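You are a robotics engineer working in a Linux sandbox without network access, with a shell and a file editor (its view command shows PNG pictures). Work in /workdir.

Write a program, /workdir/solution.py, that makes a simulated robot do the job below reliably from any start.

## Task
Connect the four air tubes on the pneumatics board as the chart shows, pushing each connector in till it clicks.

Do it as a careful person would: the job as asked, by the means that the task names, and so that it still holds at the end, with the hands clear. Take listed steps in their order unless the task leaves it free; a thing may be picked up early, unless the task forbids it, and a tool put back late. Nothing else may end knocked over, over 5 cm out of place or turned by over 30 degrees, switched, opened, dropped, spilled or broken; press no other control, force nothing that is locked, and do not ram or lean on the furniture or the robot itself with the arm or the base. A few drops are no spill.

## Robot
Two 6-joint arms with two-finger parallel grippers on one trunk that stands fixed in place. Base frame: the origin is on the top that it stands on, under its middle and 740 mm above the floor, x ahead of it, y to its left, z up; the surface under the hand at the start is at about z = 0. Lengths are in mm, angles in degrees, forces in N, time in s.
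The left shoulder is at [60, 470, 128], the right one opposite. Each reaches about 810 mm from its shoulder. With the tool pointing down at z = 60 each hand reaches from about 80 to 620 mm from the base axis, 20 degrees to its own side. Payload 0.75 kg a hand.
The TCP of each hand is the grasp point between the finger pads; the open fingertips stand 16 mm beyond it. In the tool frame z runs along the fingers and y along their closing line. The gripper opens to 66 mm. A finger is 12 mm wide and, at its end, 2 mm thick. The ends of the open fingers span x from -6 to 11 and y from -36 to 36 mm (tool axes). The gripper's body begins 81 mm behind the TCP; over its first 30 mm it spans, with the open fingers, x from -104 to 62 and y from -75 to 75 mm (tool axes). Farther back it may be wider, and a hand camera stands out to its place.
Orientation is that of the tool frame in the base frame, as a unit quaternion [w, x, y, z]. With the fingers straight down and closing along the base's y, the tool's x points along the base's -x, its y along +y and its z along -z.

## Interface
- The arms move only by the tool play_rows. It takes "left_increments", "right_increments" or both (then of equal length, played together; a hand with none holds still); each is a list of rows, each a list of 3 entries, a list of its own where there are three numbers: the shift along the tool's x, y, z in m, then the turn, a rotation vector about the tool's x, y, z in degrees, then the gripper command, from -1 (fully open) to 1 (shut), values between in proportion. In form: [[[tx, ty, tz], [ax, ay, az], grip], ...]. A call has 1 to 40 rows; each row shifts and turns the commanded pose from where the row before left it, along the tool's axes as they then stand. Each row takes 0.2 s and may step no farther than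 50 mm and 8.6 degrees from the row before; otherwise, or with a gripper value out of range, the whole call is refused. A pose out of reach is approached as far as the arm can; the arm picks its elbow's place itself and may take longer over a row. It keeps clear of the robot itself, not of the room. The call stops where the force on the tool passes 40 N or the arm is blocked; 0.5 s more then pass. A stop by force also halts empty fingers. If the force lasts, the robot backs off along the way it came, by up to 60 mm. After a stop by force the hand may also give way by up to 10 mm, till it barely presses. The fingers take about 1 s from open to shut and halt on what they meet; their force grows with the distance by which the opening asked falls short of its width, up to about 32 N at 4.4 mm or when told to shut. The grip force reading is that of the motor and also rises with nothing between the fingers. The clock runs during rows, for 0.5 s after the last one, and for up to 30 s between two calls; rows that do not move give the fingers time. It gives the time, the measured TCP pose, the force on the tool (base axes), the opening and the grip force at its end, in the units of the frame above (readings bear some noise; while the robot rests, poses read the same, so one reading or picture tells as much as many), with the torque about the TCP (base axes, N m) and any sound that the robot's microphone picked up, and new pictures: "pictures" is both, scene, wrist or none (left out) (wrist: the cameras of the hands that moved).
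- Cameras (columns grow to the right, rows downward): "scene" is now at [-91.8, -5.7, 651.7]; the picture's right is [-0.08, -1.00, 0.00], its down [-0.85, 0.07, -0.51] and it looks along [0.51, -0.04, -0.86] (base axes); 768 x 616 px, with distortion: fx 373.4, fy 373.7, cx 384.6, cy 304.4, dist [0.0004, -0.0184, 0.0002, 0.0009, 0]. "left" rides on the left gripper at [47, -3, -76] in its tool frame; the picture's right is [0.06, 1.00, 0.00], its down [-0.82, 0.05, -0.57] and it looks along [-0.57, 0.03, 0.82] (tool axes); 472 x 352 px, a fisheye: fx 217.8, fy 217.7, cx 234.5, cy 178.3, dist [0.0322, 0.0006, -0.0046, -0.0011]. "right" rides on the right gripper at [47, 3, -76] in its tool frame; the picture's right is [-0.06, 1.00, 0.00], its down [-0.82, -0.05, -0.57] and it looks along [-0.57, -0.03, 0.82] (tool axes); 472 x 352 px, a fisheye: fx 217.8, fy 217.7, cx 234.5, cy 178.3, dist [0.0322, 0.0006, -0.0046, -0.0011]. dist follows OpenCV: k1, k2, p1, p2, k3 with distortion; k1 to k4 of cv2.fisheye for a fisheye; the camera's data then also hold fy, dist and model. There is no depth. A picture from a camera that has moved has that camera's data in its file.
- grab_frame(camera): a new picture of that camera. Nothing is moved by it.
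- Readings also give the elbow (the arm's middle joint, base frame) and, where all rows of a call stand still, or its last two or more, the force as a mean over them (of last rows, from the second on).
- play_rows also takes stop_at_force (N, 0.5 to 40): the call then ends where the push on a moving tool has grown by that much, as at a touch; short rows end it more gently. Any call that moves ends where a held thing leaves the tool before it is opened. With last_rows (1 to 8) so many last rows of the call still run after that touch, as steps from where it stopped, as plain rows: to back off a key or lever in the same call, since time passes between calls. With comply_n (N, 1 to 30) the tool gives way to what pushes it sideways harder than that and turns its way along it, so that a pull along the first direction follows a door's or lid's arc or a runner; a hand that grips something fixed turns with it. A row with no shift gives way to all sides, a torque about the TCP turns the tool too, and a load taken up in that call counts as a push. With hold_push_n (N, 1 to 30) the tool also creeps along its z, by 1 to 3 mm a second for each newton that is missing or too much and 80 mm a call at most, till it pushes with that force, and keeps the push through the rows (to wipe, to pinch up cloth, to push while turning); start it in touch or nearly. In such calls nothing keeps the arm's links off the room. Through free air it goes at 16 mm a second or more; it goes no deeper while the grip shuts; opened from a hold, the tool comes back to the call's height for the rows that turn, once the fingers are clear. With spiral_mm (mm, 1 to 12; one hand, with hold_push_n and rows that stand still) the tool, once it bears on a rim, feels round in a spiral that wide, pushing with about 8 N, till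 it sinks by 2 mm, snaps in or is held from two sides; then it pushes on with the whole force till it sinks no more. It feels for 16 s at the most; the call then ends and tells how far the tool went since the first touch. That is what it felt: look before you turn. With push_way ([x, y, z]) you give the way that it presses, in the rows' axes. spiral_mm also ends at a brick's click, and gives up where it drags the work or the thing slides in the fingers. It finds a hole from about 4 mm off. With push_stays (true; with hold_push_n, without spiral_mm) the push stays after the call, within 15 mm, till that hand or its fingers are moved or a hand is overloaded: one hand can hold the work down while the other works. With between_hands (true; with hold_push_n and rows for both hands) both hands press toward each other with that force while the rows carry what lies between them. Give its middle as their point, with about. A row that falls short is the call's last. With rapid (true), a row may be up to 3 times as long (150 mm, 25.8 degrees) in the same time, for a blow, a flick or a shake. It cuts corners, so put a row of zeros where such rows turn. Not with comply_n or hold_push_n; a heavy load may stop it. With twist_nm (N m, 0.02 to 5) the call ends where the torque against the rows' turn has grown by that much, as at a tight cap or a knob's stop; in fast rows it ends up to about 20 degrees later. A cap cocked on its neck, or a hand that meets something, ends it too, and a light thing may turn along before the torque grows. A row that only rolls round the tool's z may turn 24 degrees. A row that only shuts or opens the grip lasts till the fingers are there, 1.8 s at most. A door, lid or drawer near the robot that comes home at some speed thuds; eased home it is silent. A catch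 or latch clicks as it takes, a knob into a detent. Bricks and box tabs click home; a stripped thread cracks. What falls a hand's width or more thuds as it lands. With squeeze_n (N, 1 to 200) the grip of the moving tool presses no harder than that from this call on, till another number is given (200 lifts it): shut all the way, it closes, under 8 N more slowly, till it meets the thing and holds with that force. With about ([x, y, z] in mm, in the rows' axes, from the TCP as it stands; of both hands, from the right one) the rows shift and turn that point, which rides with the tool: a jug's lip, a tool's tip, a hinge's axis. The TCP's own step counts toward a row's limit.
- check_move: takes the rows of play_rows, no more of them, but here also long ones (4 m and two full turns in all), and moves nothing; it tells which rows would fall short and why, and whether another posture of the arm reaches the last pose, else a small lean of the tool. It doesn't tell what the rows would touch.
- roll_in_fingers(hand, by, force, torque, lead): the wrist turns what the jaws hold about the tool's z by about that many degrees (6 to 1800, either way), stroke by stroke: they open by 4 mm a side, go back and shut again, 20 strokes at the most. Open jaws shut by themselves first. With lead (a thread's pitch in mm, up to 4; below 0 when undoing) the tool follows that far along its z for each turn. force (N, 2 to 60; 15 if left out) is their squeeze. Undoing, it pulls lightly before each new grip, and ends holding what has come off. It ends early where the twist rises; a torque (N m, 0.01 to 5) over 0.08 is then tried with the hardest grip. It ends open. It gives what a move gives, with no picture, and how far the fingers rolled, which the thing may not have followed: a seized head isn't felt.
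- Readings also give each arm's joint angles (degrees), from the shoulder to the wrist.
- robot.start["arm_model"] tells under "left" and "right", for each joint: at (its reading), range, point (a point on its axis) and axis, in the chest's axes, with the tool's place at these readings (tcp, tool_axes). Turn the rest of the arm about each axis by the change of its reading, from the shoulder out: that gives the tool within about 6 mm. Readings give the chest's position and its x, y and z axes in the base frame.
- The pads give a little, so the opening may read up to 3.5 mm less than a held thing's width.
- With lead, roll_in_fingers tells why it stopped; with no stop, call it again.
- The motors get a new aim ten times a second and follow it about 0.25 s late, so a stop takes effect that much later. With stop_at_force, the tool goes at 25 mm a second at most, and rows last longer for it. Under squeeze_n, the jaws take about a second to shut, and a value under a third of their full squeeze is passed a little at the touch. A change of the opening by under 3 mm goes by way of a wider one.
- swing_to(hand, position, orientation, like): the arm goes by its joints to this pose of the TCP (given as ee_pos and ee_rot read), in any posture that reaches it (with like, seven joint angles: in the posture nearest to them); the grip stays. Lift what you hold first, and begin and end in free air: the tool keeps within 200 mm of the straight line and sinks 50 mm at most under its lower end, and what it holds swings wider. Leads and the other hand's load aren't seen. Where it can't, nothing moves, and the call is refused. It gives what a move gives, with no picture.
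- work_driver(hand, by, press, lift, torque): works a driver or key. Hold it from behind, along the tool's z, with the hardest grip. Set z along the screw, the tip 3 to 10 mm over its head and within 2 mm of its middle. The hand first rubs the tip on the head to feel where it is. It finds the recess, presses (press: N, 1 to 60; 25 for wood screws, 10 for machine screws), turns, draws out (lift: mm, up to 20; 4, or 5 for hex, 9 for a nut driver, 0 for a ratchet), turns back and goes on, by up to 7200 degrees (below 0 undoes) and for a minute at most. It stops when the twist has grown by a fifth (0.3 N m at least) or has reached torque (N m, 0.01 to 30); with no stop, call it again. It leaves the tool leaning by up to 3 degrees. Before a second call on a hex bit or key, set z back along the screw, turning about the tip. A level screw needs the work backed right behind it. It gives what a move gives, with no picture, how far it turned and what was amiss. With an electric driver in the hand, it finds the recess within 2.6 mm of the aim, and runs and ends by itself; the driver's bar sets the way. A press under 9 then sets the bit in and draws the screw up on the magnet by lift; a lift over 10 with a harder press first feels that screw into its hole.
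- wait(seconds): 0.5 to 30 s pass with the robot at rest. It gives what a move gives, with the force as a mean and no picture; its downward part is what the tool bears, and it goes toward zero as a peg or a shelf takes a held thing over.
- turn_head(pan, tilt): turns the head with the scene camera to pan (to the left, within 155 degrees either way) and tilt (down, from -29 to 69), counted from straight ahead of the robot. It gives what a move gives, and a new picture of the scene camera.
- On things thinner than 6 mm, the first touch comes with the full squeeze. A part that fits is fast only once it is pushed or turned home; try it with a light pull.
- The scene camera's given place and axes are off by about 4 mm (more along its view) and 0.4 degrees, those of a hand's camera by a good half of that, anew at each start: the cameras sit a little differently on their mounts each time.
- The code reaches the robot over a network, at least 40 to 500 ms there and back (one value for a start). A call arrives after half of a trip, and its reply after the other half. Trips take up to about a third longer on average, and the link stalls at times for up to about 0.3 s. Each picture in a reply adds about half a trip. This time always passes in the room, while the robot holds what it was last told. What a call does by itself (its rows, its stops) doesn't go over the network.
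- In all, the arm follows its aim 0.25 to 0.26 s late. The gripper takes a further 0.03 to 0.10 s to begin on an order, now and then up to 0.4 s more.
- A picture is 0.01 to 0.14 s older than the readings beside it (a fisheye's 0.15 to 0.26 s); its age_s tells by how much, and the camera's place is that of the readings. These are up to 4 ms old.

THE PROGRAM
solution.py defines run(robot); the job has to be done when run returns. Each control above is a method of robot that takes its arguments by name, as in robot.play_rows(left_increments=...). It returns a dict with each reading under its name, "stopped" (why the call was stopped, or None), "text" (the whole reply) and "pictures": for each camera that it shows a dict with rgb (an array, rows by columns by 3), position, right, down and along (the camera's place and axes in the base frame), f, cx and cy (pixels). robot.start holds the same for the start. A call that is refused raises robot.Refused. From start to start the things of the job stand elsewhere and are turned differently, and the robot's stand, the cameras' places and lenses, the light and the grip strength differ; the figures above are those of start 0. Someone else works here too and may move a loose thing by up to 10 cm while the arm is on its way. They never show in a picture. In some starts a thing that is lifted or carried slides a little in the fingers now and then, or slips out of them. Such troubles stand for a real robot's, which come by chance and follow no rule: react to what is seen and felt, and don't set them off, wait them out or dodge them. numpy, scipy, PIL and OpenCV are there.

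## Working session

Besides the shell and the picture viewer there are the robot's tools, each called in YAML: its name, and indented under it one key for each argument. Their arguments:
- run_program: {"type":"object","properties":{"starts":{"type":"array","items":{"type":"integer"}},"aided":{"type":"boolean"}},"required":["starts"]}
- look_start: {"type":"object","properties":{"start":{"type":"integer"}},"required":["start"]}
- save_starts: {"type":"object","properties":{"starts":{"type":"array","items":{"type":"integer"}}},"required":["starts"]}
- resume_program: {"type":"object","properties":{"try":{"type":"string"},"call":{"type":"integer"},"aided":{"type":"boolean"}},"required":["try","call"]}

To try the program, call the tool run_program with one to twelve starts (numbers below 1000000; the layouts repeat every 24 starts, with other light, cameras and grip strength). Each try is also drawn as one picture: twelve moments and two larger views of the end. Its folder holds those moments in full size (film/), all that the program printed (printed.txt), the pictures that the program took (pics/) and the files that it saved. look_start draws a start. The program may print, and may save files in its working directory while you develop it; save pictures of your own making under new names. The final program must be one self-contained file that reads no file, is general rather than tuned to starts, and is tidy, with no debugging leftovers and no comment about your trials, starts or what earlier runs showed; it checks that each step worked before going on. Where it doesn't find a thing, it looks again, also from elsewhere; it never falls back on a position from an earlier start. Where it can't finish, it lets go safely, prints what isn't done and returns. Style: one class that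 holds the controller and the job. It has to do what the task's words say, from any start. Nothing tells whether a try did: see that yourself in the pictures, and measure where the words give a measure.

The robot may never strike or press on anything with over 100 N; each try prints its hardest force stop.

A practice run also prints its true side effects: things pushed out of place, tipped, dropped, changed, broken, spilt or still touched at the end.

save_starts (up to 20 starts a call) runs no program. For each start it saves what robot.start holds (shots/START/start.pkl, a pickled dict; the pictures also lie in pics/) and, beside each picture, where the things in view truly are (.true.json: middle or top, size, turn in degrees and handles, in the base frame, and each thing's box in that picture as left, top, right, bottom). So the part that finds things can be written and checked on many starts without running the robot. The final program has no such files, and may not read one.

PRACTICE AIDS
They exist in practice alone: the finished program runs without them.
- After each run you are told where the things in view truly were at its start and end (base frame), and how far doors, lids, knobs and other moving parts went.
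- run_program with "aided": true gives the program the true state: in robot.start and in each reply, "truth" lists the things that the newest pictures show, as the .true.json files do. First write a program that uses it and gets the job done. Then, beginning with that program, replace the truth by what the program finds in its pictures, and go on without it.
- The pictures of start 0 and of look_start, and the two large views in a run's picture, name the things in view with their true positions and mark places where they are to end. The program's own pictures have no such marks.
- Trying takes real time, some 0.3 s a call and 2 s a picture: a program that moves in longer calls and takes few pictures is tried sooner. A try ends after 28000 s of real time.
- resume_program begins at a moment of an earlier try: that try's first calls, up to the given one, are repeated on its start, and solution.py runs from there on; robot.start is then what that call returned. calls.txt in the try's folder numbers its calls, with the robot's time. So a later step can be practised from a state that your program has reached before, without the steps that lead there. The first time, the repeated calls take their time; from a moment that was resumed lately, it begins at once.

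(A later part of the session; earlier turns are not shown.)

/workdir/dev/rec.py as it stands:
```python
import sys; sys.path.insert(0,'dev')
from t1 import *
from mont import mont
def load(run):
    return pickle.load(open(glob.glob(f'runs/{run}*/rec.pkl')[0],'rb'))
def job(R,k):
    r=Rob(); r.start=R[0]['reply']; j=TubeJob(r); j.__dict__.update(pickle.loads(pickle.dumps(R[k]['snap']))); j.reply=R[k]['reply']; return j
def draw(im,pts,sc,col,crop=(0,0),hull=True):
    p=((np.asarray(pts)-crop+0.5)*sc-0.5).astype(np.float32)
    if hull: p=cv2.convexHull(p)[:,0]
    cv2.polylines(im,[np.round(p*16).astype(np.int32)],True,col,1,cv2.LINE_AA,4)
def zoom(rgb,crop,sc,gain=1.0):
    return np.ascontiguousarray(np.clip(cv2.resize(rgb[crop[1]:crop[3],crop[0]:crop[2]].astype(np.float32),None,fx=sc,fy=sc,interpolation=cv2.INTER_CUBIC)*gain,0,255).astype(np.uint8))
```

```bash
cd /workdir && sed -n 1,370p src/c_job.py
```

```text
    # ------------------------------------------------------------------ what an arm can do

    def strain(self, hand, place, axes):
        """How awkward a pose of the TCP is; infinite if it is out of reach or the hand would touch something."""
        joints = self.joints_for(hand, place, axes)
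        if joints is None:
            return np.inf
        wrist = place - HAND_LENGTH * axes[:, 2]
        body = self.from_board(place + HAND_BODY @ axes.T)
        gaps = np.maximum(OBSTACLES[:, None, 0] - body, body - OBSTACLES[:, None, 1]).max(axis=2)
        before_chart = CHART_FOOT + body[:, 2] * np.tan(np.radians(CHART_LEAN)) - body[:, 0]
        from_trunk = np.linalg.norm(np.linspace(elbow_at(hand, joints), wrist, 8)[:, :2] - TRUNK, axis=1)
        twist = joints[0] - MIRROR[hand] * np.degrees(np.arctan2(-axes[0, 1], axes[1, 1]))
        twist += wrap(joints[5] - twist)        # of the last joint, when the hand turns the short way from ahead
        margins = np.array([(REACH - 16.0 - np.linalg.norm(wrist - SHOULDERS[hand])) / 35.0,
                            (63.0 - joints[1]) / 6.0, (170.0 - joints[2]) / 6.0, (125.0 - abs(joints[3])) / 20.0,
                            (joints[4] - 8.0) / 8.0, (120.0 - joints[4]) / 6.0, (165.0 - abs(twist)) / 10.0,
                            (self.wall_gap(hand, joints) - 24.0) / 15.0, (from_trunk.min() - 88.0) / 15.0,
                            (gaps.min() - 6.0) / 8.0, (body[:, 2].min() - 20.0) / 12.0,
                            (before_chart.min() - 15.0) / 10.0, (body[:, 1].min() - WALL - 30.0) / 10.0])
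        if margins.min() < -0.4:
            return np.inf
        return 2.0 * np.exp(-margins).sum() + 8.0 * ramp(margins.min(), 0.15, -0.4)

    @staticmethod
    def grip_of(tilt, back=0.0):
        """How a connector sits in fingers that took it from the table with this tilt, so far behind its middle."""
        axes = attitude(0.0, tilt)
        drop = BODY[2] + (FINGERTIPS @ axes[2]).min()
        centre = np.array([2.5, 0.0, (drop - 2.5 * axes[2, 0]) / axes[2, 2]]) + (2.0 + back) * axes[0]
        return dict(tilt=tilt, back=back, centre=centre)

    @staticmethod
    def holding_pose(grip, centre, yaw, roll=0.0):
        """The pose of the TCP that puts a connector held this way level at a centre, heading along yaw."""
        axes = attitude(yaw, grip["tilt"], roll)
        return centre - axes @ grip["centre"], axes

    def plugging_pose(self, grip, tip, roll):
        return self.holding_pose(grip, tip - STEM[1] * self.inward(), self.state[2], roll)

    def table_cost(self, hand, grip, centre, yaw):
        """The strain of taking a connector from this place on the table, or of laying it there."""
        place, axes = self.holding_pose(grip, centre, yaw)
        to_rail = OBSTACLES[0, 0, 0] - self.from_board(place + FINGERTIPS @ axes.T)[:, 0].max()
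        return (max(self.strain(hand, place + height * UP, axes) for height in (0.0, 65.0))
                + 4.0 * ramp(to_rail, 2.0, -8.0) + abs(grip["tilt"] - TILTS[0]) / 25.0)

    def plug_cost(self, hand, grip, port):
        """The least strain of plugging into a port, and the roll about the port's axis that gives it."""
        def cost(roll):
            tips = [self.mouth(port) + depth * self.inward() for depth in (SEAT_DEPTH, -40.0)]
            return max(self.strain(hand, *self.plugging_pose(grip, tip, roll)) for tip in tips) + (roll / 30.0) ** 2

        least, roll = min((cost(roll), roll) for roll in ROLLS)
        lever = abs(self.mouth(port) - SHOULDERS[hand])[1]      # the waist gives way under a push on a long lever
        return least + 6.0 * ramp(lever, 440.0, 590.0), roll

    def hanging_pose(self, hand, spot):
        """The least strain of letting a held tube hang free above a spot or somewhat beyond it, and that pose."""
        x, y, _ = spot - SHOULDERS[hand]
        ways = []
        for swing, tilt, beyond in product((0.0, -25.0, 25.0), np.arange(0.0, 91.0, 15.0), (0.0, 50.0, 100.0)):
            yaw, rise = np.degrees(np.arctan2(y, x)) + swing, np.radians(tilt - TILTS[0])
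            offset = turn("z", yaw) @ [beyond + OVERHANG * np.cos(rise), 0.0, HOIST + 35.0 * np.sin(max(rise, 0.0))]
            pose = spot * [1, 1, 0] + offset, attitude(yaw, tilt)
            cost = self.strain(hand, *pose) + abs(rise) + beyond / 30.0
            if cost < np.inf:       # leaning far back, the upper arm would sweep the wall on its way
                cost += max(0.0, -15.0 - self.joints_for(hand, *pose)[1]) / 3.0
            ways.append((cost, pose))
        return min(ways, key=lambda way: way[0])

    # ------------------------------------------------------------------ choosing the next step

    def open_ports(self, colour):
        """From left to right."""
        return [port for port in PORTS if self.wiring[port] == colour and port not in self.plugged]

    def clutter(self, view, colour, centre, yaw):
        """How much of other tubes the scene view shows where the fingers would stand, from 0 to 1."""
        axes = turn("z", yaw)
        points = lattice(centre, axes[:, 0], np.arange(-26.0, 20.0, 2.0), axes[:, 1], np.arange(-16.0, 16.1, 2.0))
        paint = sample(view, self.foreign(view, colour), points) * (self.from_board(points)[..., 0] < -8.0)
        return ramp(paint.mean(), 0.01, 0.12)

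    def under_loop(self, point, colour):
        """Whether a point lies where the tube of this colour hangs once it is plugged, or close to it."""
        x, y, _ = self.from_board(point)
        left, right = [PORTS[port] for port in PORTS if self.wiring[port] == colour]
        return x > -LOOP_DEPTH and right - 22.0 < y < left + 22.0

    def under_plugged(self, point):
        return any(self.under_loop(point, colour) for colour in COLOURS if not self.open_ports(colour))

    def in_the_way(self, connector, colour):
        """Whether a loose connector would get under the tube of another colour, or be dragged right through it."""
        x, y, _ = self.from_board(connector["centre"])
        goal = min((PORTS[port] for port in self.open_ports(connector["colour"])), key=lambda goal: abs(goal - y))
        between = [min(y, goal) < PORTS[port] < max(y, goal) for port in PORTS if self.wiring[port] == colour]
        return self.under_loop(connector["centre"], colour) or (x > -LOOP_DEPTH and all(between))

    def best_order(self, loose):
        """The order of the tubes that leaves the fewest connectors in the way; a tube once begun comes first."""
        def cost(order):
            total = 0.0
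            for place, colour in enumerate(order):
                ports = self.open_ports(colour)
                way = abs(np.mean([one["centre"][1] - self.mouth(port)[1] for one in loose[colour] for port in ports]))
                total += place * (way / 4000.0 + 10.0 * (len(ports) == 1))
                total += sum(self.in_the_way(one, colour) for later in order[place + 1:] for one in loose[later])
            return total

        return min(permutations(colour for colour in loose if loose[colour]), key=cost)

    def plug_costs(self, port):
        """For each hand and tilt, the strain of plugging into a port."""
        return {(hand, tilt): self.plug_cost(hand, self.grip_of(tilt), port)[0]
                for hand in self.calibrated for tilt in TILTS}

    def failures(self, step):
        """What speaks against a step because it, or another one with that connector, went wrong before."""
        def likeness(other):
            same_grip = all(other["grip"][key] == step["grip"][key] for key in ("tilt", "back"))
            return 0.7 + 0.7 * (other["hand"] == step["hand"]) * (1.0 + 2.0 * same_grip) + 0.7 * (
                other["grip"]["back"] == step["grip"]["back"])

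        return sum(likeness(other) for other in self.troubles if other["colour"] == step["colour"]
                   and np.linalg.norm(other["centre"] - step["centre"]) < 20.0)

    def best_step(self, view, connector, port, aside=False):
        """The least awkward way to take a connector to a port or, with aside, to lay it down somewhere else."""
        colour, centre, yaw = connector["colour"], connector["centre"], connector["yaw"]
        plugs, steps = self.plug_costs(port), []
        for back in (0.0, BEHIND_COLLAR):
            crowded = self.clutter(view, colour, centre - back * turn("z", yaw)[:, 0], yaw)
            for (hand, tilt), plug in plugs.items():
                step = dict(connector, port=port, hand=hand, grip=self.grip_of(tilt, back))
                cost = 3.0 * crowded + self.table_cost(hand, step["grip"], centre, yaw) + self.failures(step)
                detour = 4.5 + 1.5 * self.shifted.count(colour) + back / 10.0
                steps.append(dict(step, aside=True, cost=cost + detour + min(plugs.values())))
                if not aside and not back:
                    steps.append(dict(step, aside=False, cost=cost + plug))
        return min(steps, key=lambda step: step["cost"])

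    def landing(self, view, hand, port):
        """The cost of the best spot for the free end of a tube whose first end goes to this port, and that spot.

        The end comes to lie on the side of its own port, pointing away from the first one.
        """
        colour = self.wiring[port]
        second, = set(self.open_ports(colour)) - {port}
        side, plugs = np.sign(PORTS[second] - PORTS[port]), self.plug_costs(second)
        spots = []
        for back, across in product((125.0, 155.0, 185.0, 215.0), (95.0, 125.0)):
            spot = self.on_board([-back, PORTS[port] + side * across, BODY[2]])
            cost = self.hanging_pose(hand, spot)[0] + ((back + across - 295.0) / 45.0) ** 2
            cost += 2.5 * self.under_plugged(spot + 15.0 * self.inward())
            cost += 8.0 * ramp(self.from_board(spot)[1], TAPE - 50.0, TAPE - 20.0)
            for stray in (-1.0, 0.0, 1.0):
                yaw = self.state[2] + side * 90.0 + 25.0 * stray
                cost += 1.5 * self.clutter(view, colour, spot + 25.0 * stray * self.inward(), yaw)
                cost += min([plug + self.table_cost(other, self.grip_of(tilt), spot, yaw)
                             for (other, tilt), plug in plugs.items() if tilt in TILTS[:2]] + [12.0]) / 3.0
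            spots.append((cost, spot))
        return min(spots, key=lambda spot: spot[0])

    def steps_for(self, view, connectors):
        """The steps that the ends of one tube allow. A tube twists unless its left end goes to the left port."""
        ports = self.open_ports(connectors[0]["colour"])
        legs = [self.from_board(one["centre"] - 90.0 * turn("z", one["yaw"])[:, 0])[1] for one in connectors[:2]]
        for (rank, connector), port in product(enumerate(connectors[:3]), ports):
            step = dict(self.best_step(view, connector, port), landing=None)
            step["cost"] += 6.0 * max(0.0, 0.85 - step["score"]) + 4.0 * (rank >= len(ports))
            if len(ports) == 2:
                later, spot = self.landing(view, step["hand"], port)
                step["cost"] += min(later, 12.0) + 4.0 * ((rank == np.argmax(legs)) != (port == ports[0]))
                step["landing"] = spot if later < np.inf else None
            yield step

    def plan(self, view, found):
        """The next step: to lay aside what is in the way of the next tube, else to take an end of that tube."""
        loose = {colour: connectors[:len(self.open_ports(colour))] for colour, connectors in found.items()}
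        self.order = self.best_order(loose)
        for place, colour in enumerate(self.order):
            steps = [self.best_step(view, one, self.open_ports(later)[0], aside=True)
                     for later in self.order[place + 1:] for one in loose[later]
                     if self.in_the_way(one, colour) and self.shifted.count(later) < 4]
            for choice in (steps, self.steps_for(view, found[colour])):
                step = min(choice, key=lambda step: step["cost"], default=None)
                if step and step["cost"] < 30.0:
                    return step
        return None

    def free_spot(self, hand, view, found, trapped=False):
        """A clear place where a hand can lay the held connector down, and from which it can be plugged later.

        With another tube trapped in the fingers, the place is nearby and no farther from the board.
        """
        colour, yaw, here = self.held["colour"], self.state[2], self.held_at(self.pose(hand))[0] * [1, 1, 0]
        anchors = [self.mouth(port) for port in self.plugged if self.wiring[port] == colour]
        earlier = self.order[:self.order.index(colour)]
        paths = [[PORTS[port] for port in self.open_ports(other)]
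                 + [self.from_board(one["centre"])[1] for one in found[other][:len(self.open_ports(other))]]
                 for other in earlier]
        ends = sorted(found[colour][:2], key=lambda one: np.linalg.norm(one["centre"] - self.held["origin"]))
        plugs = [(other, self.grip_of(tilt), cost) for (other, tilt), cost in self.plug_costs(self.held["port"]).items()
                 if cost < np.inf and tilt in TILTS[:2]]

        def at_least(spot):
            cost = 5.0 * self.clutter(view, colour, spot, yaw) + np.linalg.norm(spot - here) / 70.0
            cost += 1.5 * self.under_plugged(spot + 15.0 * self.inward())
            cost += 10.0 * any(np.linalg.norm(spot - anchor) > 250.0 for anchor in anchors)
            cost += 12.0 * any(self.in_the_way(dict(colour=colour, centre=spot + 35.0 * self.inward()), other)
                               for other in earlier)
            x, y, _ = self.from_board(spot)
            cost += 2.5 * any(x > -LOOP_DEPTH - 25.0 and min(path) < y < max(path) for path in paths)
            for other in ends[1:2 - len(anchors)]:      # keep to this side of the tube's other leg
                left = turn("z", np.clip(other["yaw"], -30.0, 30.0))[:, 1]
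                side = np.sign((self.held["origin"] - other["centre"]) @ left)
                cost += 5.0 * ramp(side * (spot - other["centre"]) @ left, 45.0, 20.0)
            return cost + 30.0 * trapped * ((spot - here) @ self.inward() < -5.0 or np.linalg.norm(spot - here) > 60.0)

        best = (np.inf, here + BODY[2] * UP)
        spots = [self.on_board([x, y, BODY[2]]) for x in range(-230, -69, 20) for y in range(-500, 61, 15)]
        for cost, spot in sorted(((at_least(spot), spot) for spot in spots), key=lambda pair: pair[0]):
            if cost < best[0]:
                cost += self.table_cost(hand, self.held, spot, yaw)
            if cost < best[0]:
                cost += min([plug + self.table_cost(other, grip, spot, yaw) for other, grip, plug in plugs] + [15.0])
                best = min(best, (cost, spot), key=lambda pair: pair[0])
        return best[1]

    # ------------------------------------------------------------------ picking up and laying down

    def touch_down(self, hand, place, axes):
        """Lowers the hand to a pose and a little beyond, till it rests lightly on something."""
        forces = []

        def resting(track):
            forces.append(self.reply[hand + "_wrist_force"][2])
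            steps = np.diff(track, prepend=track[0] - 0.8)
            moving = [max(force, 2.5) for force, step in zip(forces, steps) if step > 1.0]
            excess = forces[-1] - np.median(moving or [4.0])
            return track[-1] > 6.0 or excess > 9.0 or (excess > 2.8 and steps[-1] < 0.6)

        self.creep(hand, lambda depth: (place - depth * UP, axes), lambda: place[2] - self.pose(hand)[0][2],
                   2.6, resting)

    def look_again(self, views, connector):
        seen = self.fit_loose(views, connector)
        if seen["score"] < 0.35 or abs(wrap(seen["yaw"] - connector["yaw"])) > 30.0:
            raise Setback(f"the {connector['colour']} connector is not seen plainly")
        return seen

    def locate(self, hand, connector, grip):
        """Finds a connector again with the hand camera, from one side and from straight behind."""
        self.opening[hand] = PICK_OPENING
        place, axes = self.holding_pose(grip, connector["centre"], connector["yaw"])
        lookouts = [place - axes @ [14.0 + grip["back"], side, 73.0] for side in (-40.0, 40.0)]
        self.move(hand, (min(lookouts, key=lambda at: self.strain(hand, at, axes)), axes), pictures="wrist")
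        views = [self.look(hand)]
        found = [one if abs(wrap(one["yaw"] - connector["yaw"])) < 130.0
                 else dict(one, yaw=wrap(one["yaw"] + 180.0), mate=-one["mate"])
                 for one in self.find_connectors(views[0], connector["colour"], connector["centre"])]
        found = [one for one in found if np.linalg.norm(one["centre"] - connector["centre"]) < 30.0
                 and self.table_cost(hand, grip, one["centre"], one["yaw"]) < np.inf]
        if not found:
            raise Setback(f"the {connector['colour']} connector is not where it was seen")
        connector = min(found, key=lambda other: np.linalg.norm(other["centre"] - connector["centre"]))
        place, axes = self.holding_pose(grip, connector["centre"], connector["yaw"])
        self.move(hand, (place + 55.0 * UP, axes), (place + 28.0 * UP, axes), step=15.0, pictures="wrist")
        views.append(self.look(hand))
        ray = (views[0]["origin"] - connector["centre"]) / (views[0]["origin"] - connector["centre"])[2]
        centre = max((connector["centre"] + height * ray for height in np.arange(-8.0, 20.0)),
                     key=lambda at: self.lies_along(views[1], connector["colour"], at, connector["yaw"],
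                                                    connector["mate"]))
        return self.look_again(views, dict(connector, centre=centre))

    def finger_room(self, hand, connector, grip):
        """How far to the right and to the left of a connector the fingers can come down beside other things."""
        view, (place, axes) = self.look(hand), self.holding_pose(grip, connector["centre"], connector["yaw"])
        paint = np.max([view[colour] for colour in COLOURS], axis=0) * view["usable"]
        paint = cv2.morphologyEx(paint, cv2.MORPH_OPEN, np.ones((4, 4)))
        radius = TUBE[2] + 1.0 if grip["back"] else BODY[2]
        distances = np.arange(radius + 2.5, PICK_OPENING / 2 + 4.0)
        rooms = []
        for side in (-1.0, 1.0):
            ground = lattice(place + 13.0 * axes[:, 2], side * axes[:, 1], distances, axes[:, 0], np.arange(-6.0, 12.0))
            taken = distances[sample(view, paint, ground).mean(axis=1) > 0.2]
            rooms.append(np.clip(min(taken, default=np.inf) - 3.5, radius + 1.0, PICK_OPENING / 2))
        return rooms

    def stand_over(self, hand, connector, grip):
        """Sets the open fingers down to both sides of a connector; gives how it lies between them."""
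        right, left = self.finger_room(hand, connector, grip)
        grip, self.opening[hand] = dict(grip, centre=grip["centre"] + [0.0, (right - left) / 2, 0.0]), right + left
        for _ in range(3):
            place, axes = self.holding_pose(grip, connector["centre"], connector["yaw"])
            self.move(hand, (place + 12.0 * UP, axes), step=8.0)
            self.touch_down(hand, place - (connector["centre"][2] - BODY[2]) * UP, axes)
            stands, axes = self.pose(hand)
            view, floor = self.look(hand), (stands + FINGERTIPS @ axes.T)[:, 2].min()
            ray, height = view["origin"] - connector["centre"], connector["centre"][2] - floor
            if floor < 3.5 and min(height, connector["centre"][2]) < BODY[2] + 3.0:     # both are on the table
                connector = dict(connector, centre=connector["centre"] + ray * (BODY[2] - height) / ray[2])
            connector = self.look_again([view], connector)
            ahead, aside, _ = (connector["centre"] - stands - axes @ grip["centre"]) @ turn("z", connector["yaw"])
            if -3.5 < ahead < 4.5 and abs(aside) < 4.5:
                return dict(grip, tilt=grip["tilt"] - connector["pitch"], origin=connector["centre"],
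                            centre=(connector["centre"] - stands) @ axes * [1, 0, 1])
            self.move(hand, (stands + 22.0 * UP, axes), step=10.0)
        raise Setback("the fingers did not get round the connector")

    def crowding(self, hand):
        """The share of the gap between the shut fingertips in which another tube shows."""
        view, (place, axes), colour = self.look(hand), self.pose(hand), self.held["colour"]
        view = self.without(view, [cylinder(view, *self.held_at((place, axes)), (-17.0, -10.0, 6.0))])
        gap = lattice(place + 13.0 * axes[:, 2], axes[:, 0], np.arange(-6.0, 15.0), axes[:, 1], np.arange(-4.5, 5.0))
        others = self.foreign(view, colour) * view["usable"] * (view[colour] < 0.05)
        return sample(view, cv2.morphologyEx(others, cv2.MORPH_OPEN, np.ones((5, 5))), gap).mean()

    def pick(self, step):
        """Takes a connector from the table; true if another tube is trapped in the fingers with it."""
        hand = step["hand"]
        grip = self.stand_over(hand, self.locate(hand, step, step["grip"]), step["grip"])
        self.held = dict(grip, colour=step["colour"], port=step["port"])
        self.set_opening(hand, 0.0)
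        self.check_hold(hand)
        place, axes = self.pose(hand)
        self.move(hand, (place + 35.0 * UP, axes), step=10.0, pictures="wrist")
        self.check_hold(hand)
        return self.crowding(hand) > 0.045

    def holds(self, hand):
        return self.held is not None and (1.2 if self.held["back"] else 9.0) < self.width(hand) < 13.5

    def check_hold(self, hand):
        if not self.holds(hand):
            raise Setback(f"the {hand} fingers do not hold the connector (opening {self.width(hand):.1f})")

    def held_at(self, pose, grip=None):
        """Centre and axis of the held connector when the TCP has this pose."""
        grip = grip or self.held
        return pose[0] + pose[1] @ grip["centre"], pose[1] @ attitude(0.0, grip["tilt"])[0]

    def tip(self, pose):
        centre, axis = self.held_at(pose)
        return centre + STEM[1] * axis

    def fit_held(self, hand, view, mouth):
        """Measures how the connector sits in the fingers, before the mouth of a port."""
        self.check_hold(hand)
        view = self.without(view, [cylinder(view, mouth, self.inward(), (0.0, 5.0, RING_RADIUS + 1.0))])
        pose = self.pose(hand)

        def grip(guess):
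            return dict(self.held, centre=self.held["centre"] + guess[:3] @ attitude(0.0, self.held["tilt"]),
                        tilt=self.held["tilt"] + 4.0 * guess[3])

        guess, score, _ = self.fit_body([view], self.held["colour"], lambda guess: self.held_at(pose, grip(guess)),
                                        np.array([2.5, 5.0, 2.5, 1.0]))
        if score < 0.35:
            raise Setback("the connector is not seen in the fingers")
        self.held = grip(guess)
        if self.held["colour"] == "black":      # its dark ends make it look longer, as if its tip were raised
            self.held["tilt"] += 6.0

    def carry(self, hand, place, axes, height, pictures="none"):
        """Takes the held connector to a pose, by way of this height above it."""
```

```bash
cd /workdir && sed -n 371,730p src/c_job.py
```

```text
        start, start_axes = self.pose(hand)
        self.move(hand, (start + max(0.0, min(height, 70.0) - start[2]) * UP, start_axes),
                  (place * [1, 1, 0] + height * UP, axes), step=15.0)
        self.check_hold(hand)
        self.move(hand, (place, axes), step=12.0, pictures=pictures)

    def hoist(self, hand, port, spot):
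        """Lifts the held tube clear of all others, and lowers it so that its free end comes to lie at a spot."""
        place, axes = self.pose(hand)
        self.move(hand, (place + 70.0 * UP, axes), self.hanging_pose(hand, place - 30.0 * self.inward())[1], step=20.0)
        self.check_hold(hand)
        self.move(hand, self.hanging_pose(hand, spot)[1], step=20.0)
        self.check_hold(hand)
        halfway = self.on_board([self.from_board(spot)[0] + 25.0, PORTS[port], 200.0])
        self.move(hand, (halfway, attitude(self.state[2], TILTS[0])), step=15.0)

    def lay_down(self, hand, spot):
        place, axes = self.holding_pose(self.held, spot, self.state[2])
        far = np.linalg.norm(place - self.pose(hand)[0]) > 80.0
        self.carry(hand, place + 12.0 * UP, axes, 90.0 if far else 45.0)
        self.touch_down(hand, place, axes)
        self.let_go(hand)

    def relax(self, hand, pictures="none"):
        """Stops pressing."""
        self.move(hand, self.pose(hand), step=10.0, pictures=pictures, free=False)

    def let_go(self, hand):
        """Opens the fingers and draws them away, back and upward."""
        self.held = None
        self.relax(hand)
        self.set_opening(hand, max(PICK_OPENING, self.opening[hand] or self.width(hand) + 6.0))
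        place, axes = self.pose(hand)
        clear = place - 20.0 * axes[:, 2] + 10.0 * UP
        self.move(hand, (clear, axes), (clear + max(0.0, 130.0 - clear[2]) * UP, axes), step=15.0)

    # ------------------------------------------------------------------ plugging

    def without(self, view, outlines):
        """The view with these outlines marked as not usable."""
        hidden = np.zeros_like(view["usable"])
        for outline in outlines:
            cv2.fillConvexPoly(hidden, cv2.convexHull(np.round(outline).astype(np.int32)), 1.0)
        return dict(view, usable=view["usable"] * (1.0 - cv2.dilate(hidden, np.ones((3, 3)))))

    def fit_ring(self, hand, view, mouth, reach):
        """The middle of the blue ring, found within reach of a point and in the same upright plane."""
        centre, axis = self.held_at(self.pose(hand))
        view = self.without(view, [cylinder(view, centre, axis, part) for part in (BODY, STEM, TUBE)])
        board = turn("z", self.state[2])
        steps = np.arange(-reach - 9.0, reach + 9.1, 0.25)
        points = lattice(mouth, board[:, 1], steps, UP, steps)
        ray = (mouth - view["origin"]) @ board
        slant = -RING_DEPTH / 2 * ray[1:] / ray[0]
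        across = np.stack(np.meshgrid(*2 * [np.arange(-9.0, 9.1, 0.25)], indexing="ij"), axis=-1)
        ring = np.float32(ramp(np.linalg.norm(across - slant, axis=-1) - RING_RADIUS, 0.9, -0.5)
                          * ramp(np.linalg.norm(across, axis=-1) - BORE_RADIUS, -0.7, 0.7))
        usable, blue = sample(view, view["usable"], points), sample(view, view["blue"], points)
        match = (cv2.matchTemplate(np.float32(2.0 * usable * blue), ring, cv2.TM_CCORR)
                 - cv2.matchTemplate(usable, ring ** 2, cv2.TM_CCORR)) / (ring ** 2).sum()
        if match.max() < 0.12:
            raise Setback("the port is not seen")
        side, height = 0.25 * np.array(np.unravel_index(match.argmax(), match.shape)) - reach
        return mouth + side * board[:, 1] + height * UP

    def sight_mouth(self, hand, view, mouth, reach):
        """The point nearest to the expected mouth on the line of sight to its ring."""
        ray = self.fit_ring(hand, view, mouth, reach) - view["origin"]
        return view["origin"] + ray * (ray @ (mouth - view["origin"])) / (ray @ ray)

    def line_up(self, hand, mouth, roll):
        """With the tip some way before a port, measures the connector and the mouth again."""
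        view = self.look(hand)
        mouth = self.sight_mouth(hand, view, mouth, 14.0)
        self.fit_held(hand, view, mouth)
        if self.strain(hand, *self.plugging_pose(self.held, mouth, roll)) == np.inf:
            raise Setback("the connector has turned too far in the fingers")
        self.move(hand, self.plugging_pose(self.held, mouth - 15.0 * self.inward(), roll), step=8.0, pictures="wrist")
        with suppress(Setback):     # from so near, the connector may hide the ring
            mouth = self.sight_mouth(hand, self.look(hand), mouth, 6.0)
        return mouth

    def depth(self, hand, mouth):
        return (self.tip(self.pose(hand)) - mouth) @ self.inward()

    def pressing(self, hand, force):
        """The change of the commanded joint angles that pushes the tip inward with this force."""
        slope = derivative(lambda joints: self.tip(self.true_pose(hand, joints, self.state)), self.read_joints(hand))
        return SOFTNESS * np.degrees(slope.T @ self.inward()) * force / 1000.0

    def pushes(self, hand, line, roll, lead, most):
        """Pushes the tip along a line till it clicks, harder where it does not go on; yields force and depths."""
        inward, track, force = self.inward(), [self.depth(hand, line)], 6.0
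        while not self.clicked and force <= most and len(track) < 25:
            pose = self.plugging_pose(self.held, line + track[-1] * inward, roll)
            command = self.goal_joints(hand, *pose, self.read_joints(hand)) + lead + self.pressing(hand, force)
            if np.linalg.norm(forward(hand, command)[0] - self.read_pose(hand)[0]) > LONGEST_LEAD:
                return
            self.play(hand, self.rows_to(hand, command, 4.0))
            track.append(self.depth(hand, line))
            if track[-1] > track[0] + 2.0 and force < 15.0:     # the bore leads the way now
                line = line + 0.5 * (self.tip(self.pose(hand)) - track[-1] * inward - line)
            yield force, track
            force += 2.5 if track[-1] - track[-2] < 1.2 else 0.0

    def insert(self, hand, aim, roll, doubt):
        """Steers the tip to the aim and pushes, no harder than the grip bears; true if it got into the bore.

        The mouth may lie beyond the aim by the doubt.
        """
        self.clicked, seal = False, np.inf
        lead = self.creep(hand, lambda depth: self.plugging_pose(self.held, aim + depth * self.inward(), roll),
                          lambda: self.depth(hand, aim), 2.0,
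                          lambda track: track[-1] > doubt or (len(track) > 5 and track[-1] - track[-5] < 2.4))
        for force, track in self.pushes(hand, aim, roll, lead, PUSH_FORCE):
            seal = min(seal, track[-1]) if force > 15.0 else seal
            stalled = len(track) > 3 and track[-1] - track[-4] < 0.45
            if stalled and (track[-1] < 2.5 * doubt or force < 14.0):       # on the rim, or on the block beside it
                return self.clicked
            if track[-1] > min(seal + 6.0, SEAT_DEPTH + 3.0 * doubt):       # the fingers slide
                break
        if not self.clicked:
            self.relax(hand, "wrist")
            self.fit_held(hand, self.look(hand), aim)
        return self.clicked or self.depth(hand, aim) > 4.5

    def push_home(self, hand, tip, roll):
        """Grips the tube behind a connector that sticks in its port, and pushes on the collar till it clicks."""
        self.held = dict(self.held, **self.grip_of(self.held["tilt"], BEHIND_COLLAR))
        self.move(hand, self.plugging_pose(self.held, tip - 3.0 * self.inward(), roll), step=6.0)
        self.move(hand, self.plugging_pose(self.held, tip, roll), step=6.0)
        self.set_opening(hand, 0.0)
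        self.check_hold(hand)
        self.clicked = False
        for _, track in self.pushes(hand, self.tip(self.pose(hand)), roll, self.lag[hand], HOME_FORCE):
            if track[-1] > 20.0:
                break
        if not self.clicked:
            self.play(hand, self.still(hand, 3))
            self.relax(hand)
        if not self.clicked:
            self.silent.append(self.held["port"])
            if self.silent.count(self.held["port"]) < 3:
                self.let_go(hand)
                raise Setback("the connector is in its port but did not click")

    def secure(self, hand, port):
        """Tries a connector that has clicked with a light pull, and lets go of it."""
        self.relax(hand)
        seated, joints = self.depth(hand, self.mouth(port)), self.read_joints(hand)
        pull = joints + self.lag[hand] + self.pressing(hand, -PULL_FORCE)
        self.play(hand, self.rows_to(hand, pull, 4.0) + self.still(hand, 2))
        if self.depth(hand, self.mouth(port)) < seated - 5.0:
            raise Setback(f"the connector came out of port {port} again")
        self.plugged.add(port)
        self.learn(lambda state: self.tip(self.true_pose(hand, joints, state))
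                   - self.on_board([SEAT_DEPTH, PORTS[port], PORT_HEIGHT], state), 4.0 if self.held["back"] else 1.5)
        self.let_go(hand)
        self.note(f"{self.wiring[port]} connector {'clicked' if self.clicked else 'is pushed'} into port {port}")

    def plug(self, hand, port, height):
        cost, roll = self.plug_cost(hand, self.held, port)
        if cost == np.inf:
            raise Setback(f"port {port} is out of reach with this grip")
        mouth, inward, doubt = self.mouth(port), self.inward(), 4.0
        self.carry(hand, *self.plugging_pose(self.held, mouth - 36.0 * inward, roll), height, pictures="wrist")
        for offset in SEARCH:
            mouth = self.line_up(hand, mouth, roll)
            if self.insert(hand, mouth + turn("z", self.state[2]) @ offset, roll, doubt):
                break
            if self.depth(hand, mouth) < 2.5 * doubt:       # the tip stands on the rim, and may hide the ring
                mouth, doubt = mouth + (self.depth(hand, mouth) - 0.3) * inward, 2.0
                with suppress(Setback):
                    mouth = self.fit_ring(hand, self.look(hand), mouth, 6.0)
            self.back_out(hand)
            self.move(hand, self.plugging_pose(self.held, mouth - 32.0 * inward, roll), step=8.0, pictures="wrist")
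        else:
            raise Setback(f"the connector did not go into port {port}")
        if not self.clicked:
            tip = self.held_at(self.pose(hand))[0] + STEM[1] * inward
            self.set_opening(hand, PICK_OPENING)
            self.push_home(hand, tip, roll)
        self.secure(hand, port)

    def replug(self, hand, port, tilt):
        """Pushes home a connector that was found sticking in its port."""
        grip, board = self.grip_of(tilt, BEHIND_COLLAR), turn("z", self.state[2])
        tip, roll = self.mouth(port) + 9.0 * self.inward(), self.plug_cost(hand, self.grip_of(tilt), port)[1]
        place, axes = self.plugging_pose(grip, tip, roll)
        self.opening[hand] = PICK_OPENING
        self.move(hand, (place + 80.0 * UP, axes), (place - 25.0 * axes[:, 2], axes), step=20.0, pictures="wrist")
        view = self.look(hand)

        def fit(side):
            return self.fit_body([view], self.wiring[port],
                                 lambda change: (tip + board @ (change + [-STEM[1], side, 0.0]), self.inward()),
                                 np.array([0.3, 0.1, 0.8])) + (side,)

        change, score, _, side = max(map(fit, (-6.0, 0.0, 6.0)), key=lambda result: result[1])
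        if score < 0.35:
            raise Setback(f"no connector is seen in port {port}")
        self.held = dict(grip, colour=self.wiring[port], port=port, origin=tip)
        self.push_home(hand, tip + board @ (change + [0.0, side, 0.0]), roll)
        self.secure(hand, port)

    def back_out(self, hand):
        """Draws the held connector's tip straight back, clear of the ports."""
        for _ in range(6):
            place, axes = self.pose(hand)
            if self.from_board(self.tip((place, axes)))[0] < -12.0:
                return
            self.move(hand, (place - 12.0 * self.inward(), axes), step=5.0, free=False)

    # ------------------------------------------------------------------ the job

    def survey(self):
        """Finds the board and reads the chart, turning the head if need be."""
        pan, tilt = self.reply["head pan, tilt"]
        for left, down in [(0, 0), (0, -10), (-15, -5), (12, -5), (0, -20)]:
            if left or down:
                self.reply = self.robot.turn_head(pan=pan + left, tilt=tilt + down)
            view = self.look("scene")
            if self.find_board(view) and self.read_chart(view):
                return True
        return False

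    def calibrate(self, hand, rise):
        """Shows the ports to a hand camera from several sides, to learn the errors of that arm."""
        sightings = []
        for x, y, z, yaw, tilt in LOOKOUTS[hand]:
            pose = self.on_board([x, y, z + rise]), attitude(self.state[2] + yaw, tilt)
            if self.strain(hand, *pose) < np.inf:
                self.move(hand, pose, pictures="wrist")
                sightings.append((self.look(hand), self.read_joints(hand)))
        if sightings:
            self.learn_mount(hand, [view for view, _ in sightings])
        for view, joints in sorted(sightings, key=lambda sighting: -len(self.ring_spots(sighting[0]))):
            if self.sight_rail(hand, view, joints):
                self.calibrated.add(hand)

    def park(self, hand):
        self.move(hand, self.true_pose(hand, inverse(hand, *self.home[hand]), self.state), step=40.0)

    def attempt(self, hand, action, lay_down=None):
        """Runs an action and parks the hand; after a setback it lays down or lets go of what it has first."""
        try:
            action()
            self.park(hand)
            return True
        except (Setback, self.robot.Refused) as setback:
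            self.note(str(setback))
        for first in (True, False, False):
            try:
                if first and lay_down and self.holds(hand):
                    self.back_out(hand)
                    lay_down()
                else:
                    self.let_go(hand)
                self.park(hand)
                break
            except (Setback, self.robot.Refused) as setback:
                self.note(str(setback))
        return False

    def seated(self, view, port):
        """How plainly the scene view shows the right connector at a port, from 0 to 1."""
        board = turn("z", self.state[2])
        points = lattice(self.mouth(port), board[:, 0], np.arange(-26.0, -3.0, 2.0), board[:, 1], np.arange(-8.0, 8.1))
        return sample(view, view[self.wiring[port]], points).max(axis=1).mean()

    def review(self, view):
        """Counts a connector as unplugged again if the scene view no longer shows it where it clicked."""
        board = turn("z", self.state[2])[:, :2]
        for port in sorted(self.plugged):
            centre = self.mouth(port) - 14.0 * self.inward()
            depth = self.fit_body([view], self.wiring[port], lambda change: (centre + board @ change, self.inward()),
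                                  np.full(2, 0.05))[0][0]
            if self.seated(view, port) < 0.5 or depth < self.seats.setdefault(port, depth) - 2.0:
                self.note(f"the {self.wiring[port]} connector has come loose at port {port}")
                self.plugged.remove(port)
                self.seats.pop(port, None)

    def search(self, hand, found):
        """Looks over the table with a hand camera, for the connectors that the scene view does not show."""
        for y in np.arange(60.0, -500.0, -135.0):
            pose = self.on_board([-90.0, y, 170.0]), attitude(self.state[2], 15.0)
            if self.strain(hand, *pose) < np.inf:
                self.move(hand, pose, pictures="wrist")
                view = self.look(hand)
                for colour, known in found.items():
                    for one in self.find_connectors(view, colour) if len(known) < len(self.open_ports(colour)) else []:
                        if all(np.linalg.norm(one["centre"] - other["centre"]) > 25.0 for other in known):
                            known.append(one)

    def take(self, step, view, found):
        """Picks a connector up, and plugs it or lays it down at a better place."""
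        hand, colour = step["hand"], step["colour"]
        trapped = self.pick(step)
        shallow = (step["grip"]["centre"] - self.held["centre"]) @ attitude(0.0, step["grip"]["tilt"])[2] > 4.5
        if step["aside"] or ((trapped or shallow) and self.shifted.count(colour) < 5):
            self.shifted.append(colour)
            self.lay_down(hand, self.free_spot(hand, view, found, trapped))
            self.note(f"{colour} connector laid down at a better place")
        elif step["landing"] is None:
            self.plug(hand, step["port"], 120.0)
        else:
            self.hoist(hand, step["port"], step["landing"])
            self.plug(hand, step["port"], 90.0)

    def advance(self, view):
        """Takes one connector a step further; false if there is nothing more to try."""
        for port in PORTS:
            if port not in self.plugged and self.seated(view, port) > 0.55 and self.pushed.count(port) < 3:
                plugs = self.plug_costs(port)
                hand, tilt = min(plugs, key=lambda way: plugs[way] + abs(way[1] - TILTS[self.pushed.count(port)]) / 5.0)
                self.pushed.append(port)
                self.attempt(hand, lambda: self.replug(hand, port, tilt))
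                return True
        found = {colour: self.find_connectors(view, colour) for colour in COLOURS if self.open_ports(colour)}
        for hand in sorted(self.calibrated, reverse=True):
            if not all(found.values()):
                self.attempt(hand, lambda: self.search(hand, found))
        step = self.plan(view, found)
        if step and not self.attempt(step["hand"], lambda: self.take(step, view, found),
                                     lambda: self.lay_down(step["hand"], self.free_spot(step["hand"], view, found))):
            self.troubles.append(step)
        return step is not None

    def run(self):
        if not self.survey():
            print("Not done: the board or its chart was not found, so no tube is connected.")
            return
        for hand in HANDS:
            for rise in (0.0, 40.0):
                if hand not in self.calibrated:
                    self.attempt(hand, lambda: self.calibrate(hand, rise))
        steps_left, idle = MOST_STEPS if self.calibrated else 0, 0
        while True:
            view = self.look("scene")
            self.review(view)
            if len(self.plugged) == len(PORTS) or steps_left == 0 or idle == 3:
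                break
            steps_left, idle = steps_left - 1, 0 if self.advance(view) else idle + 1
            self.reply = self.robot.wait(seconds=0.5)
        missing = [f"{colour} at {port}" for port, colour in self.wiring.items() if port not in self.plugged]
        print("Not done: " + ", ".join(missing) if missing else "All four tubes are connected.")
        for port in sorted(self.plugged):
            if self.silent.count(port) > 2:
                print(f"No click was heard at port {port}; its connector is pushed in as far as it would go.")


def run(robot):
    TubeJob(robot).run()
```

```bash
cd /workdir && ls runs | tail -14; ls runs/036_* | head -30; ls dev
```

```text
035_start1018
035_start1019
036_start1020
036_start1021
036_start1022
036_start1023
036_start1024
036_start1025
036_start1026
036_start1027
036_start1028
036_start1029
036_start1030
036_start1031
runs/036_start1020:
calls.txt
film
film.png
pics
printed.txt
solution.py

runs/036_start1021:
calls.txt
film
film.png
pics
printed.txt
solution.py

runs/036_start1022:
calls.txt
film
film.png
pics
printed.txt
solution.py

runs/036_start1023:
calls.txt
film
film.png
pics
printed.txt
ba1.pkl
ba1.py
ba2.pkl
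ba2.py
ba3.pkl
ba3.py
ba4.py
base.py
c1.py
c2.py
c3.py
c4.py
c5.py
c6.py
dbg.py
e1.py
e2.py
e3.py
e4.py
e5.py
e6.py
e7.py
e8.py
e9.py
geo.py
held.pkl
jl.py
k1.py
kin.py
l.sh
mont.py
ok.py
ortho.py
p1.py
rec.py
res.py
show.py
sim.py
sim2.py
st.py
st2.py
stiff.py
sv.py
t1.py
t10.py
t11.py
t12.py
t13.py
t14.py
t2.py
t20.py
t21.py
t22.py
t23.py
t3.py
t4.py
t5.py
t6.py
t7.py
t8.py
t9.py
v.py
x1.py
```

```bash
cd /workdir && cat runs/036_start1026/printed.txt; grep -n -i "block" runs/036_start1026/calls.txt | head; wc -l runs/036_start1026/calls.txt; sed -n 200,262p runs/036_start1026/calls.txt | cut -c1-260; ls runs/036_start1026/pics | grep png | sed -n 30,70p | tr '\n' ' '
```

```text
[  63.5 s] blue connector laid down at a better place
[ 103.0 s] blue connector laid down at a better place
[ 142.5 s] yellow connector laid down at a better place
[ 195.6 s] yellow connector laid down at a better place
[ 282.3 s] the left arm stopped: stopped in row 2 (left hand): the arm was blocked (hand on something outside); the commanded pose is now the measured one
[ 343.7 s] red connector laid down at a better place
[ 407.7 s] black connector clicked into port A
[ 482.4 s] black connector clicked into port 4
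[ 548.0 s] red connector clicked into port 2
[ 600.6 s] red connector clicked into port B
[ 668.4 s] yellow connector clicked into port G
[ 729.8 s] yellow connector clicked into port P1
[ 797.3 s] blue connector clicked into port 1
[ 888.4 s] blue connector clicked into port P2
All four tubes are connected.
648 runs/036_start1026/calls.txt
200 285.9 s play_rows
201 286.7 s play_rows
202 288.3 s play_rows
203 291.2 s play_rows
204 293.6 s play_rows
205 294.4 s play_rows
206 295.2 s play_rows
207 295.9 s play_rows
208 296.7 s play_rows
209 297.5 s play_rows
210 298.3 s play_rows
211 299.1 s play_rows
212 299.9 s play_rows
213 300.7 s play_rows
214 301.5 s play_rows
215 302.2 s play_rows
216 303.6 s play_rows
217 306.4 s play_rows
218 310.2 s play_rows
219 311.3 s wait
220 311.4 s grab_frame
221 316.3 s play_rows
222 319.1 s play_rows
223 321.0 s play_rows
224 321.8 s play_rows
225 322.5 s play_rows
226 323.3 s play_rows
227 324.2 s play_rows
228 325.1 s play_rows
229 325.9 s play_rows
230 326.0 s grab_frame
231 327.4 s play_rows
232 329.4 s play_rows
233 332.7 s play_rows
234 334.9 s play_rows
235 335.7 s play_rows
236 336.4 s play_rows
237 337.2 s play_rows
238 338.0 s play_rows
239 338.9 s play_rows
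240 339.8 s play_rows
241 340.9 s play_rows
242 343.7 s play_rows
243 347.5 s play_rows
244 348.6 s wait
245 348.7 s grab_frame
246 354.7 s play_rows
247 357.3 s play_rows
248 359.1 s play_rows
249 359.9 s play_rows
250 360.6 s play_rows
251 361.4 s play_rows
252 362.2 s play_rows
253 363.0 s play_rows
254 363.8 s play_rows
255 363.9 s grab_frame
256 365.2 s play_rows
257 367.2 s play_rows
258 372.3 s play_rows
259 374.5 s play_rows
260 379.1 s play_rows
261 382.3 s play_rows
262 384.1 s play_rows
144_right.png 146_right.png 164_scene.png 165_left.png 166_left.png 177_left.png 179_left.png 185_left.png 186_left.png 214_left.png 254_scene.png 255_right.png 256_right.png 264_right.png 266_right.png 281_scene.png 282_right.png 283_right.png 291_right.png 293_right.png 299_right.png 300_right.png 328_scene.png 329_right.png 330_right.png 338_right.png 340_right.png 342_right.png 344_right.png 360_right.png 363_right.png 364_right.png 394_scene.png 395_right.png 396_right.png 404_right.png 406_right.png 412_right.png 413_right.png 439_scene.png 440_right.png 
```

```bash
cd /workdir && cat dev/dbg.py; cat dev/v.py; cat dev/l.sh; cat dev/ok.py | head -40; ls shots | head -40
```

```text
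import pickle, time, traceback, inspect
np.set_printoptions(suppress=True, linewidth=200, precision=1)
class Dbg(TubeJob):
    def __init__(s, robot):
        s.out = open('out.txt', 'w', buffering=1); s.rec = []; s.truth = robot.start.get('truth'); s.plays = []
        super().__init__(robot)
    def log(s, *a): print('%6.1f' % s.reply['t'], *a, file=s.out)
    def note(s, text): s.log('NOTE', text); super().note(text)
    def snap(s): return {k: pickle.loads(pickle.dumps(v)) for k, v in s.__dict__.items() if k not in ('robot', 'out', 'rec', 'reply', 'truth', 'plays', 'play')}
    def force(s, hand): return np.array(s.reply[hand + '_wrist_force'])
    def play(s, hand, rows, pictures='none', **o):
        try: super().play(hand, rows, pictures, **o)
        finally:
            if s.reply.get('truth'): s.truth = s.reply['truth']
            if s.reply.get('heard'): s.log('   heard', s.reply['heard'])
            st = [f.function for f in inspect.stack(0)[1:5]]
            s.plays.append((s.reply['t'], hand, st, inverse(hand, *s.aim[hand]), s.read_joints(hand), s.force(hand), s.lag[hand].copy(), s.heading[hand].copy(), s.width(hand)))
    def look(s, camera):
        v = super().look(camera); tag = inspect.stack(0)[1].function
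        if tag != 'finger_room': s.rec.append(dict(tag=tag, camera=camera, reply={k: x for k, x in s.reply.items() if k != 'text'}, snap=s.snap()))
        return v
    def conn(s, colour, near):
        T = s.truth or []; T = T['things'] if isinstance(T, dict) else T
        T = [t for t in T if t['name'] == colour + ' connector']
        if not T: return ''
        t = min(T, key=lambda t: np.linalg.norm(np.array(t['centre']) - near)); return 'TRUE%s y%d t%d' % (np.array(t['centre']) - near, wrap(t['yaw'] + 90), t['tilt'])
    def sight_rail(s, hand, view, joints):
        n = super().sight_rail(hand, view, joints); s.log('rail', hand, n, len(s.ring_spots(view)), s.state[:3], *s.arm_errors(hand, s.state)); return n
    def learn_mount(s, hand, views):
        m = s.mount[hand][0].copy(); super().learn_mount(hand, views); s.log('mount', hand, s.mount[hand][0] - m)
    def plan(s, view, found):
        p = super().plan(view, found)
        if p: s.log('#%d PLAN' % (len(s.rec) - 1), p['colour'], p['centre'][:2], 'yaw %d sc %.2f clut %.2f cost %.1f' % (p['yaw'], p['score'], s.clutter(view, p['colour'], p['centre'], p['yaw']), p['cost']), p['port'], p['hand'], p['grip']['tilt'], 'TUBE' * bool(p['grip']['back']), 'ASIDE' * p['aside'], ''.join(c[:3] for c in s.order), '' if p.get('landing') is None else 'L%s' % np.round(p['landing'][:2]))
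        return p
    def look_again(s, views, c):
        r = super().look_again(views, c); s.log(' #%d again%d' % (len(s.rec) - 1, len(views)), r['centre'], r['centre'] - c['centre'], 'yaw %d->%d p%d sc %.2f cov %.2f' % (c['yaw'], r['yaw'], r['pitch'], r['score'], r['covered']), s.conn(c['colour'], r['centre'] + 4 * turn('z', r['yaw'])[:, 0])); return r
    def touch_down(s, hand, place, axes):
        n = len(s.plays); super().touch_down(hand, place, axes); s.log('  touch', s.pose(hand)[0] - place, len(s.plays) - n, 'F%d' % s.force(hand)[2])
    def seated(s, view, port):
        r = super().seated(view, port)
        if (r < 0.5) == (port in s.plugged): s.log('  seated', port, '%.2f' % r)
        return r
    def free_spot(s, *a):
        r = super().free_spot(*a); s.log('  spot', r); return r
    def crowding(s, *a):
        r = super().crowding(*a); s.log('  crowding %.3f' % r); return r
    def finger_room(s, *a):
        r = super().finger_room(*a)
        if min(r) < 12.4: s.log('  room', np.array(r), 'mate', a[1]['mate'])
        return r
    def fit_body(s, *a):
        r = super().fit_body(*a); s.lastfit = r; return r
    def fit_held(s, hand, view, mouth):
        h = s.held
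        try: super().fit_held(hand, view, mouth)
        finally:
            c, a = s.held_at(s.pose(hand))
            s.log(' #%d held' % (len(s.rec) - 1), h['centre'], '->', s.held['centre'], 'tilt %.0f->%.0f sc %.2f w %.1f' % (h['tilt'], s.held['tilt'], s.lastfit[1], s.width(hand)), 't%d' % (90 + np.degrees(np.arcsin(a[2]))), s.conn(h['colour'], c + 4 * a))
    def fit_ring(s, hand, view, mouth, reach):
        r = super().fit_ring(hand, view, mouth, reach); s.log(' #%d ring' % (len(s.rec) - 1), r - mouth, 'tip-ring', s.tip(s.pose(hand)) - r); return r
    trace = []
    def depth(s, hand, mouth):
        d = super().depth(hand, mouth); s.trace = s.trace + [(*(s.tip(s.pose(hand)) - mouth), s.force(hand)[0])]; return d
    def tr(s): return ' '.join('%.1f(%.0f)' % (t[0], -t[3]) + ('[%.1f,%.1f]' % t[1:3] if k % 4 == 0 else '') for k, t in enumerate(s.trace) if t[0] > -7)
    def insert(s, *a):
        s.trace = []; r = super().insert(*a); s.log('  insert roll', a[2], r, s.clicked, s.tr()); return r
    def push_home(s, *a):
        s.trace = []
        try: super().push_home(*a)
        finally: s.log('  home', s.clicked, s.tr())
    def secure(s, *a):
        s.trace = []
        try: super().secure(*a)
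        finally: s.log('  pull', s.tr())
    def hoist(s, hand, port, spot):
        s.lastspot = spot; super().hoist(hand, port, spot)
    def take(s, step, view, found):
        if getattr(s, 'lastspot', None) is not None:
            s.log('  landed', step['colour'], step['centre'][:2] - s.lastspot[:2], 'yaw %d' % step['yaw'], 'aim', np.round(s.from_board(s.lastspot)[:2])); s.lastspot = None
        super().take(step, view, found)
    def save(s): pickle.dump(s.rec, open('rec.pkl', 'wb')); pickle.dump(s.plays, open('plays.pkl', 'wb'))


def run(robot):
    job = Dbg(robot)
    try: job.run()
    except Exception: traceback.print_exc(file=job.out); raise
    finally: job.save()
import sys; sys.path.insert(0,'dev')
from rec import *
R=load(sys.argv[1]); cols=int(sys.argv[2]); ims=[];L=[]
for k in [int(a) for a in sys.argv[3:]]:
    j=job(R,k); v=j.look(R[k]['camera']); im=np.clip(v['rgb']*1.25,0,255).astype(np.uint8)
    c=project(v,j.on_board([-110,-220,0]))[0].astype(int); im=cv2.resize(im[max(c[1]-125,0):c[1]+125,max(c[0]-175,0):c[0]+160],(472,352),interpolation=cv2.INTER_CUBIC) if R[k]["camera"]=="scene" else im
    ims.append(im); L.append('#%d %s %.0f'%(k,R[k]['tag'],j.reply['t']))
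mont(ims,'v/m.png',cols,1.0 if cols>2 else 1.5,None,L)
#!/bin/bash
# l.sh run from to [pattern]
awk -v a=$2 -v b=$3 '$1>=a && $1<=b' runs/$1*/out.txt | grep -E "${4:-.}" | sed -E 's/ +/ /g; s/\[ /[/g; s/ \]/]/g; s/; the commanded.*//; s/the force on the tool changed by as much as was asked/SNAG/' | cut -c1-${W:-210}
import sys,glob,re
# summary of notes per run dir
for d in sorted(glob.glob(f'runs/{sys.argv[1]}*')):
    t=open(d+'/printed.txt').read().strip().split('\n')
    odd=[l for l in t if 'clicked into' not in l and 'better place' not in l]
    print(d[5:],len(t),'|',' ; '.join(l[:70] for l in odd)[:400])
0
1
10
11
12
13
14
15
16
17
18
19
2
20
21
22
23
3
4
5
6
7
8
9
```

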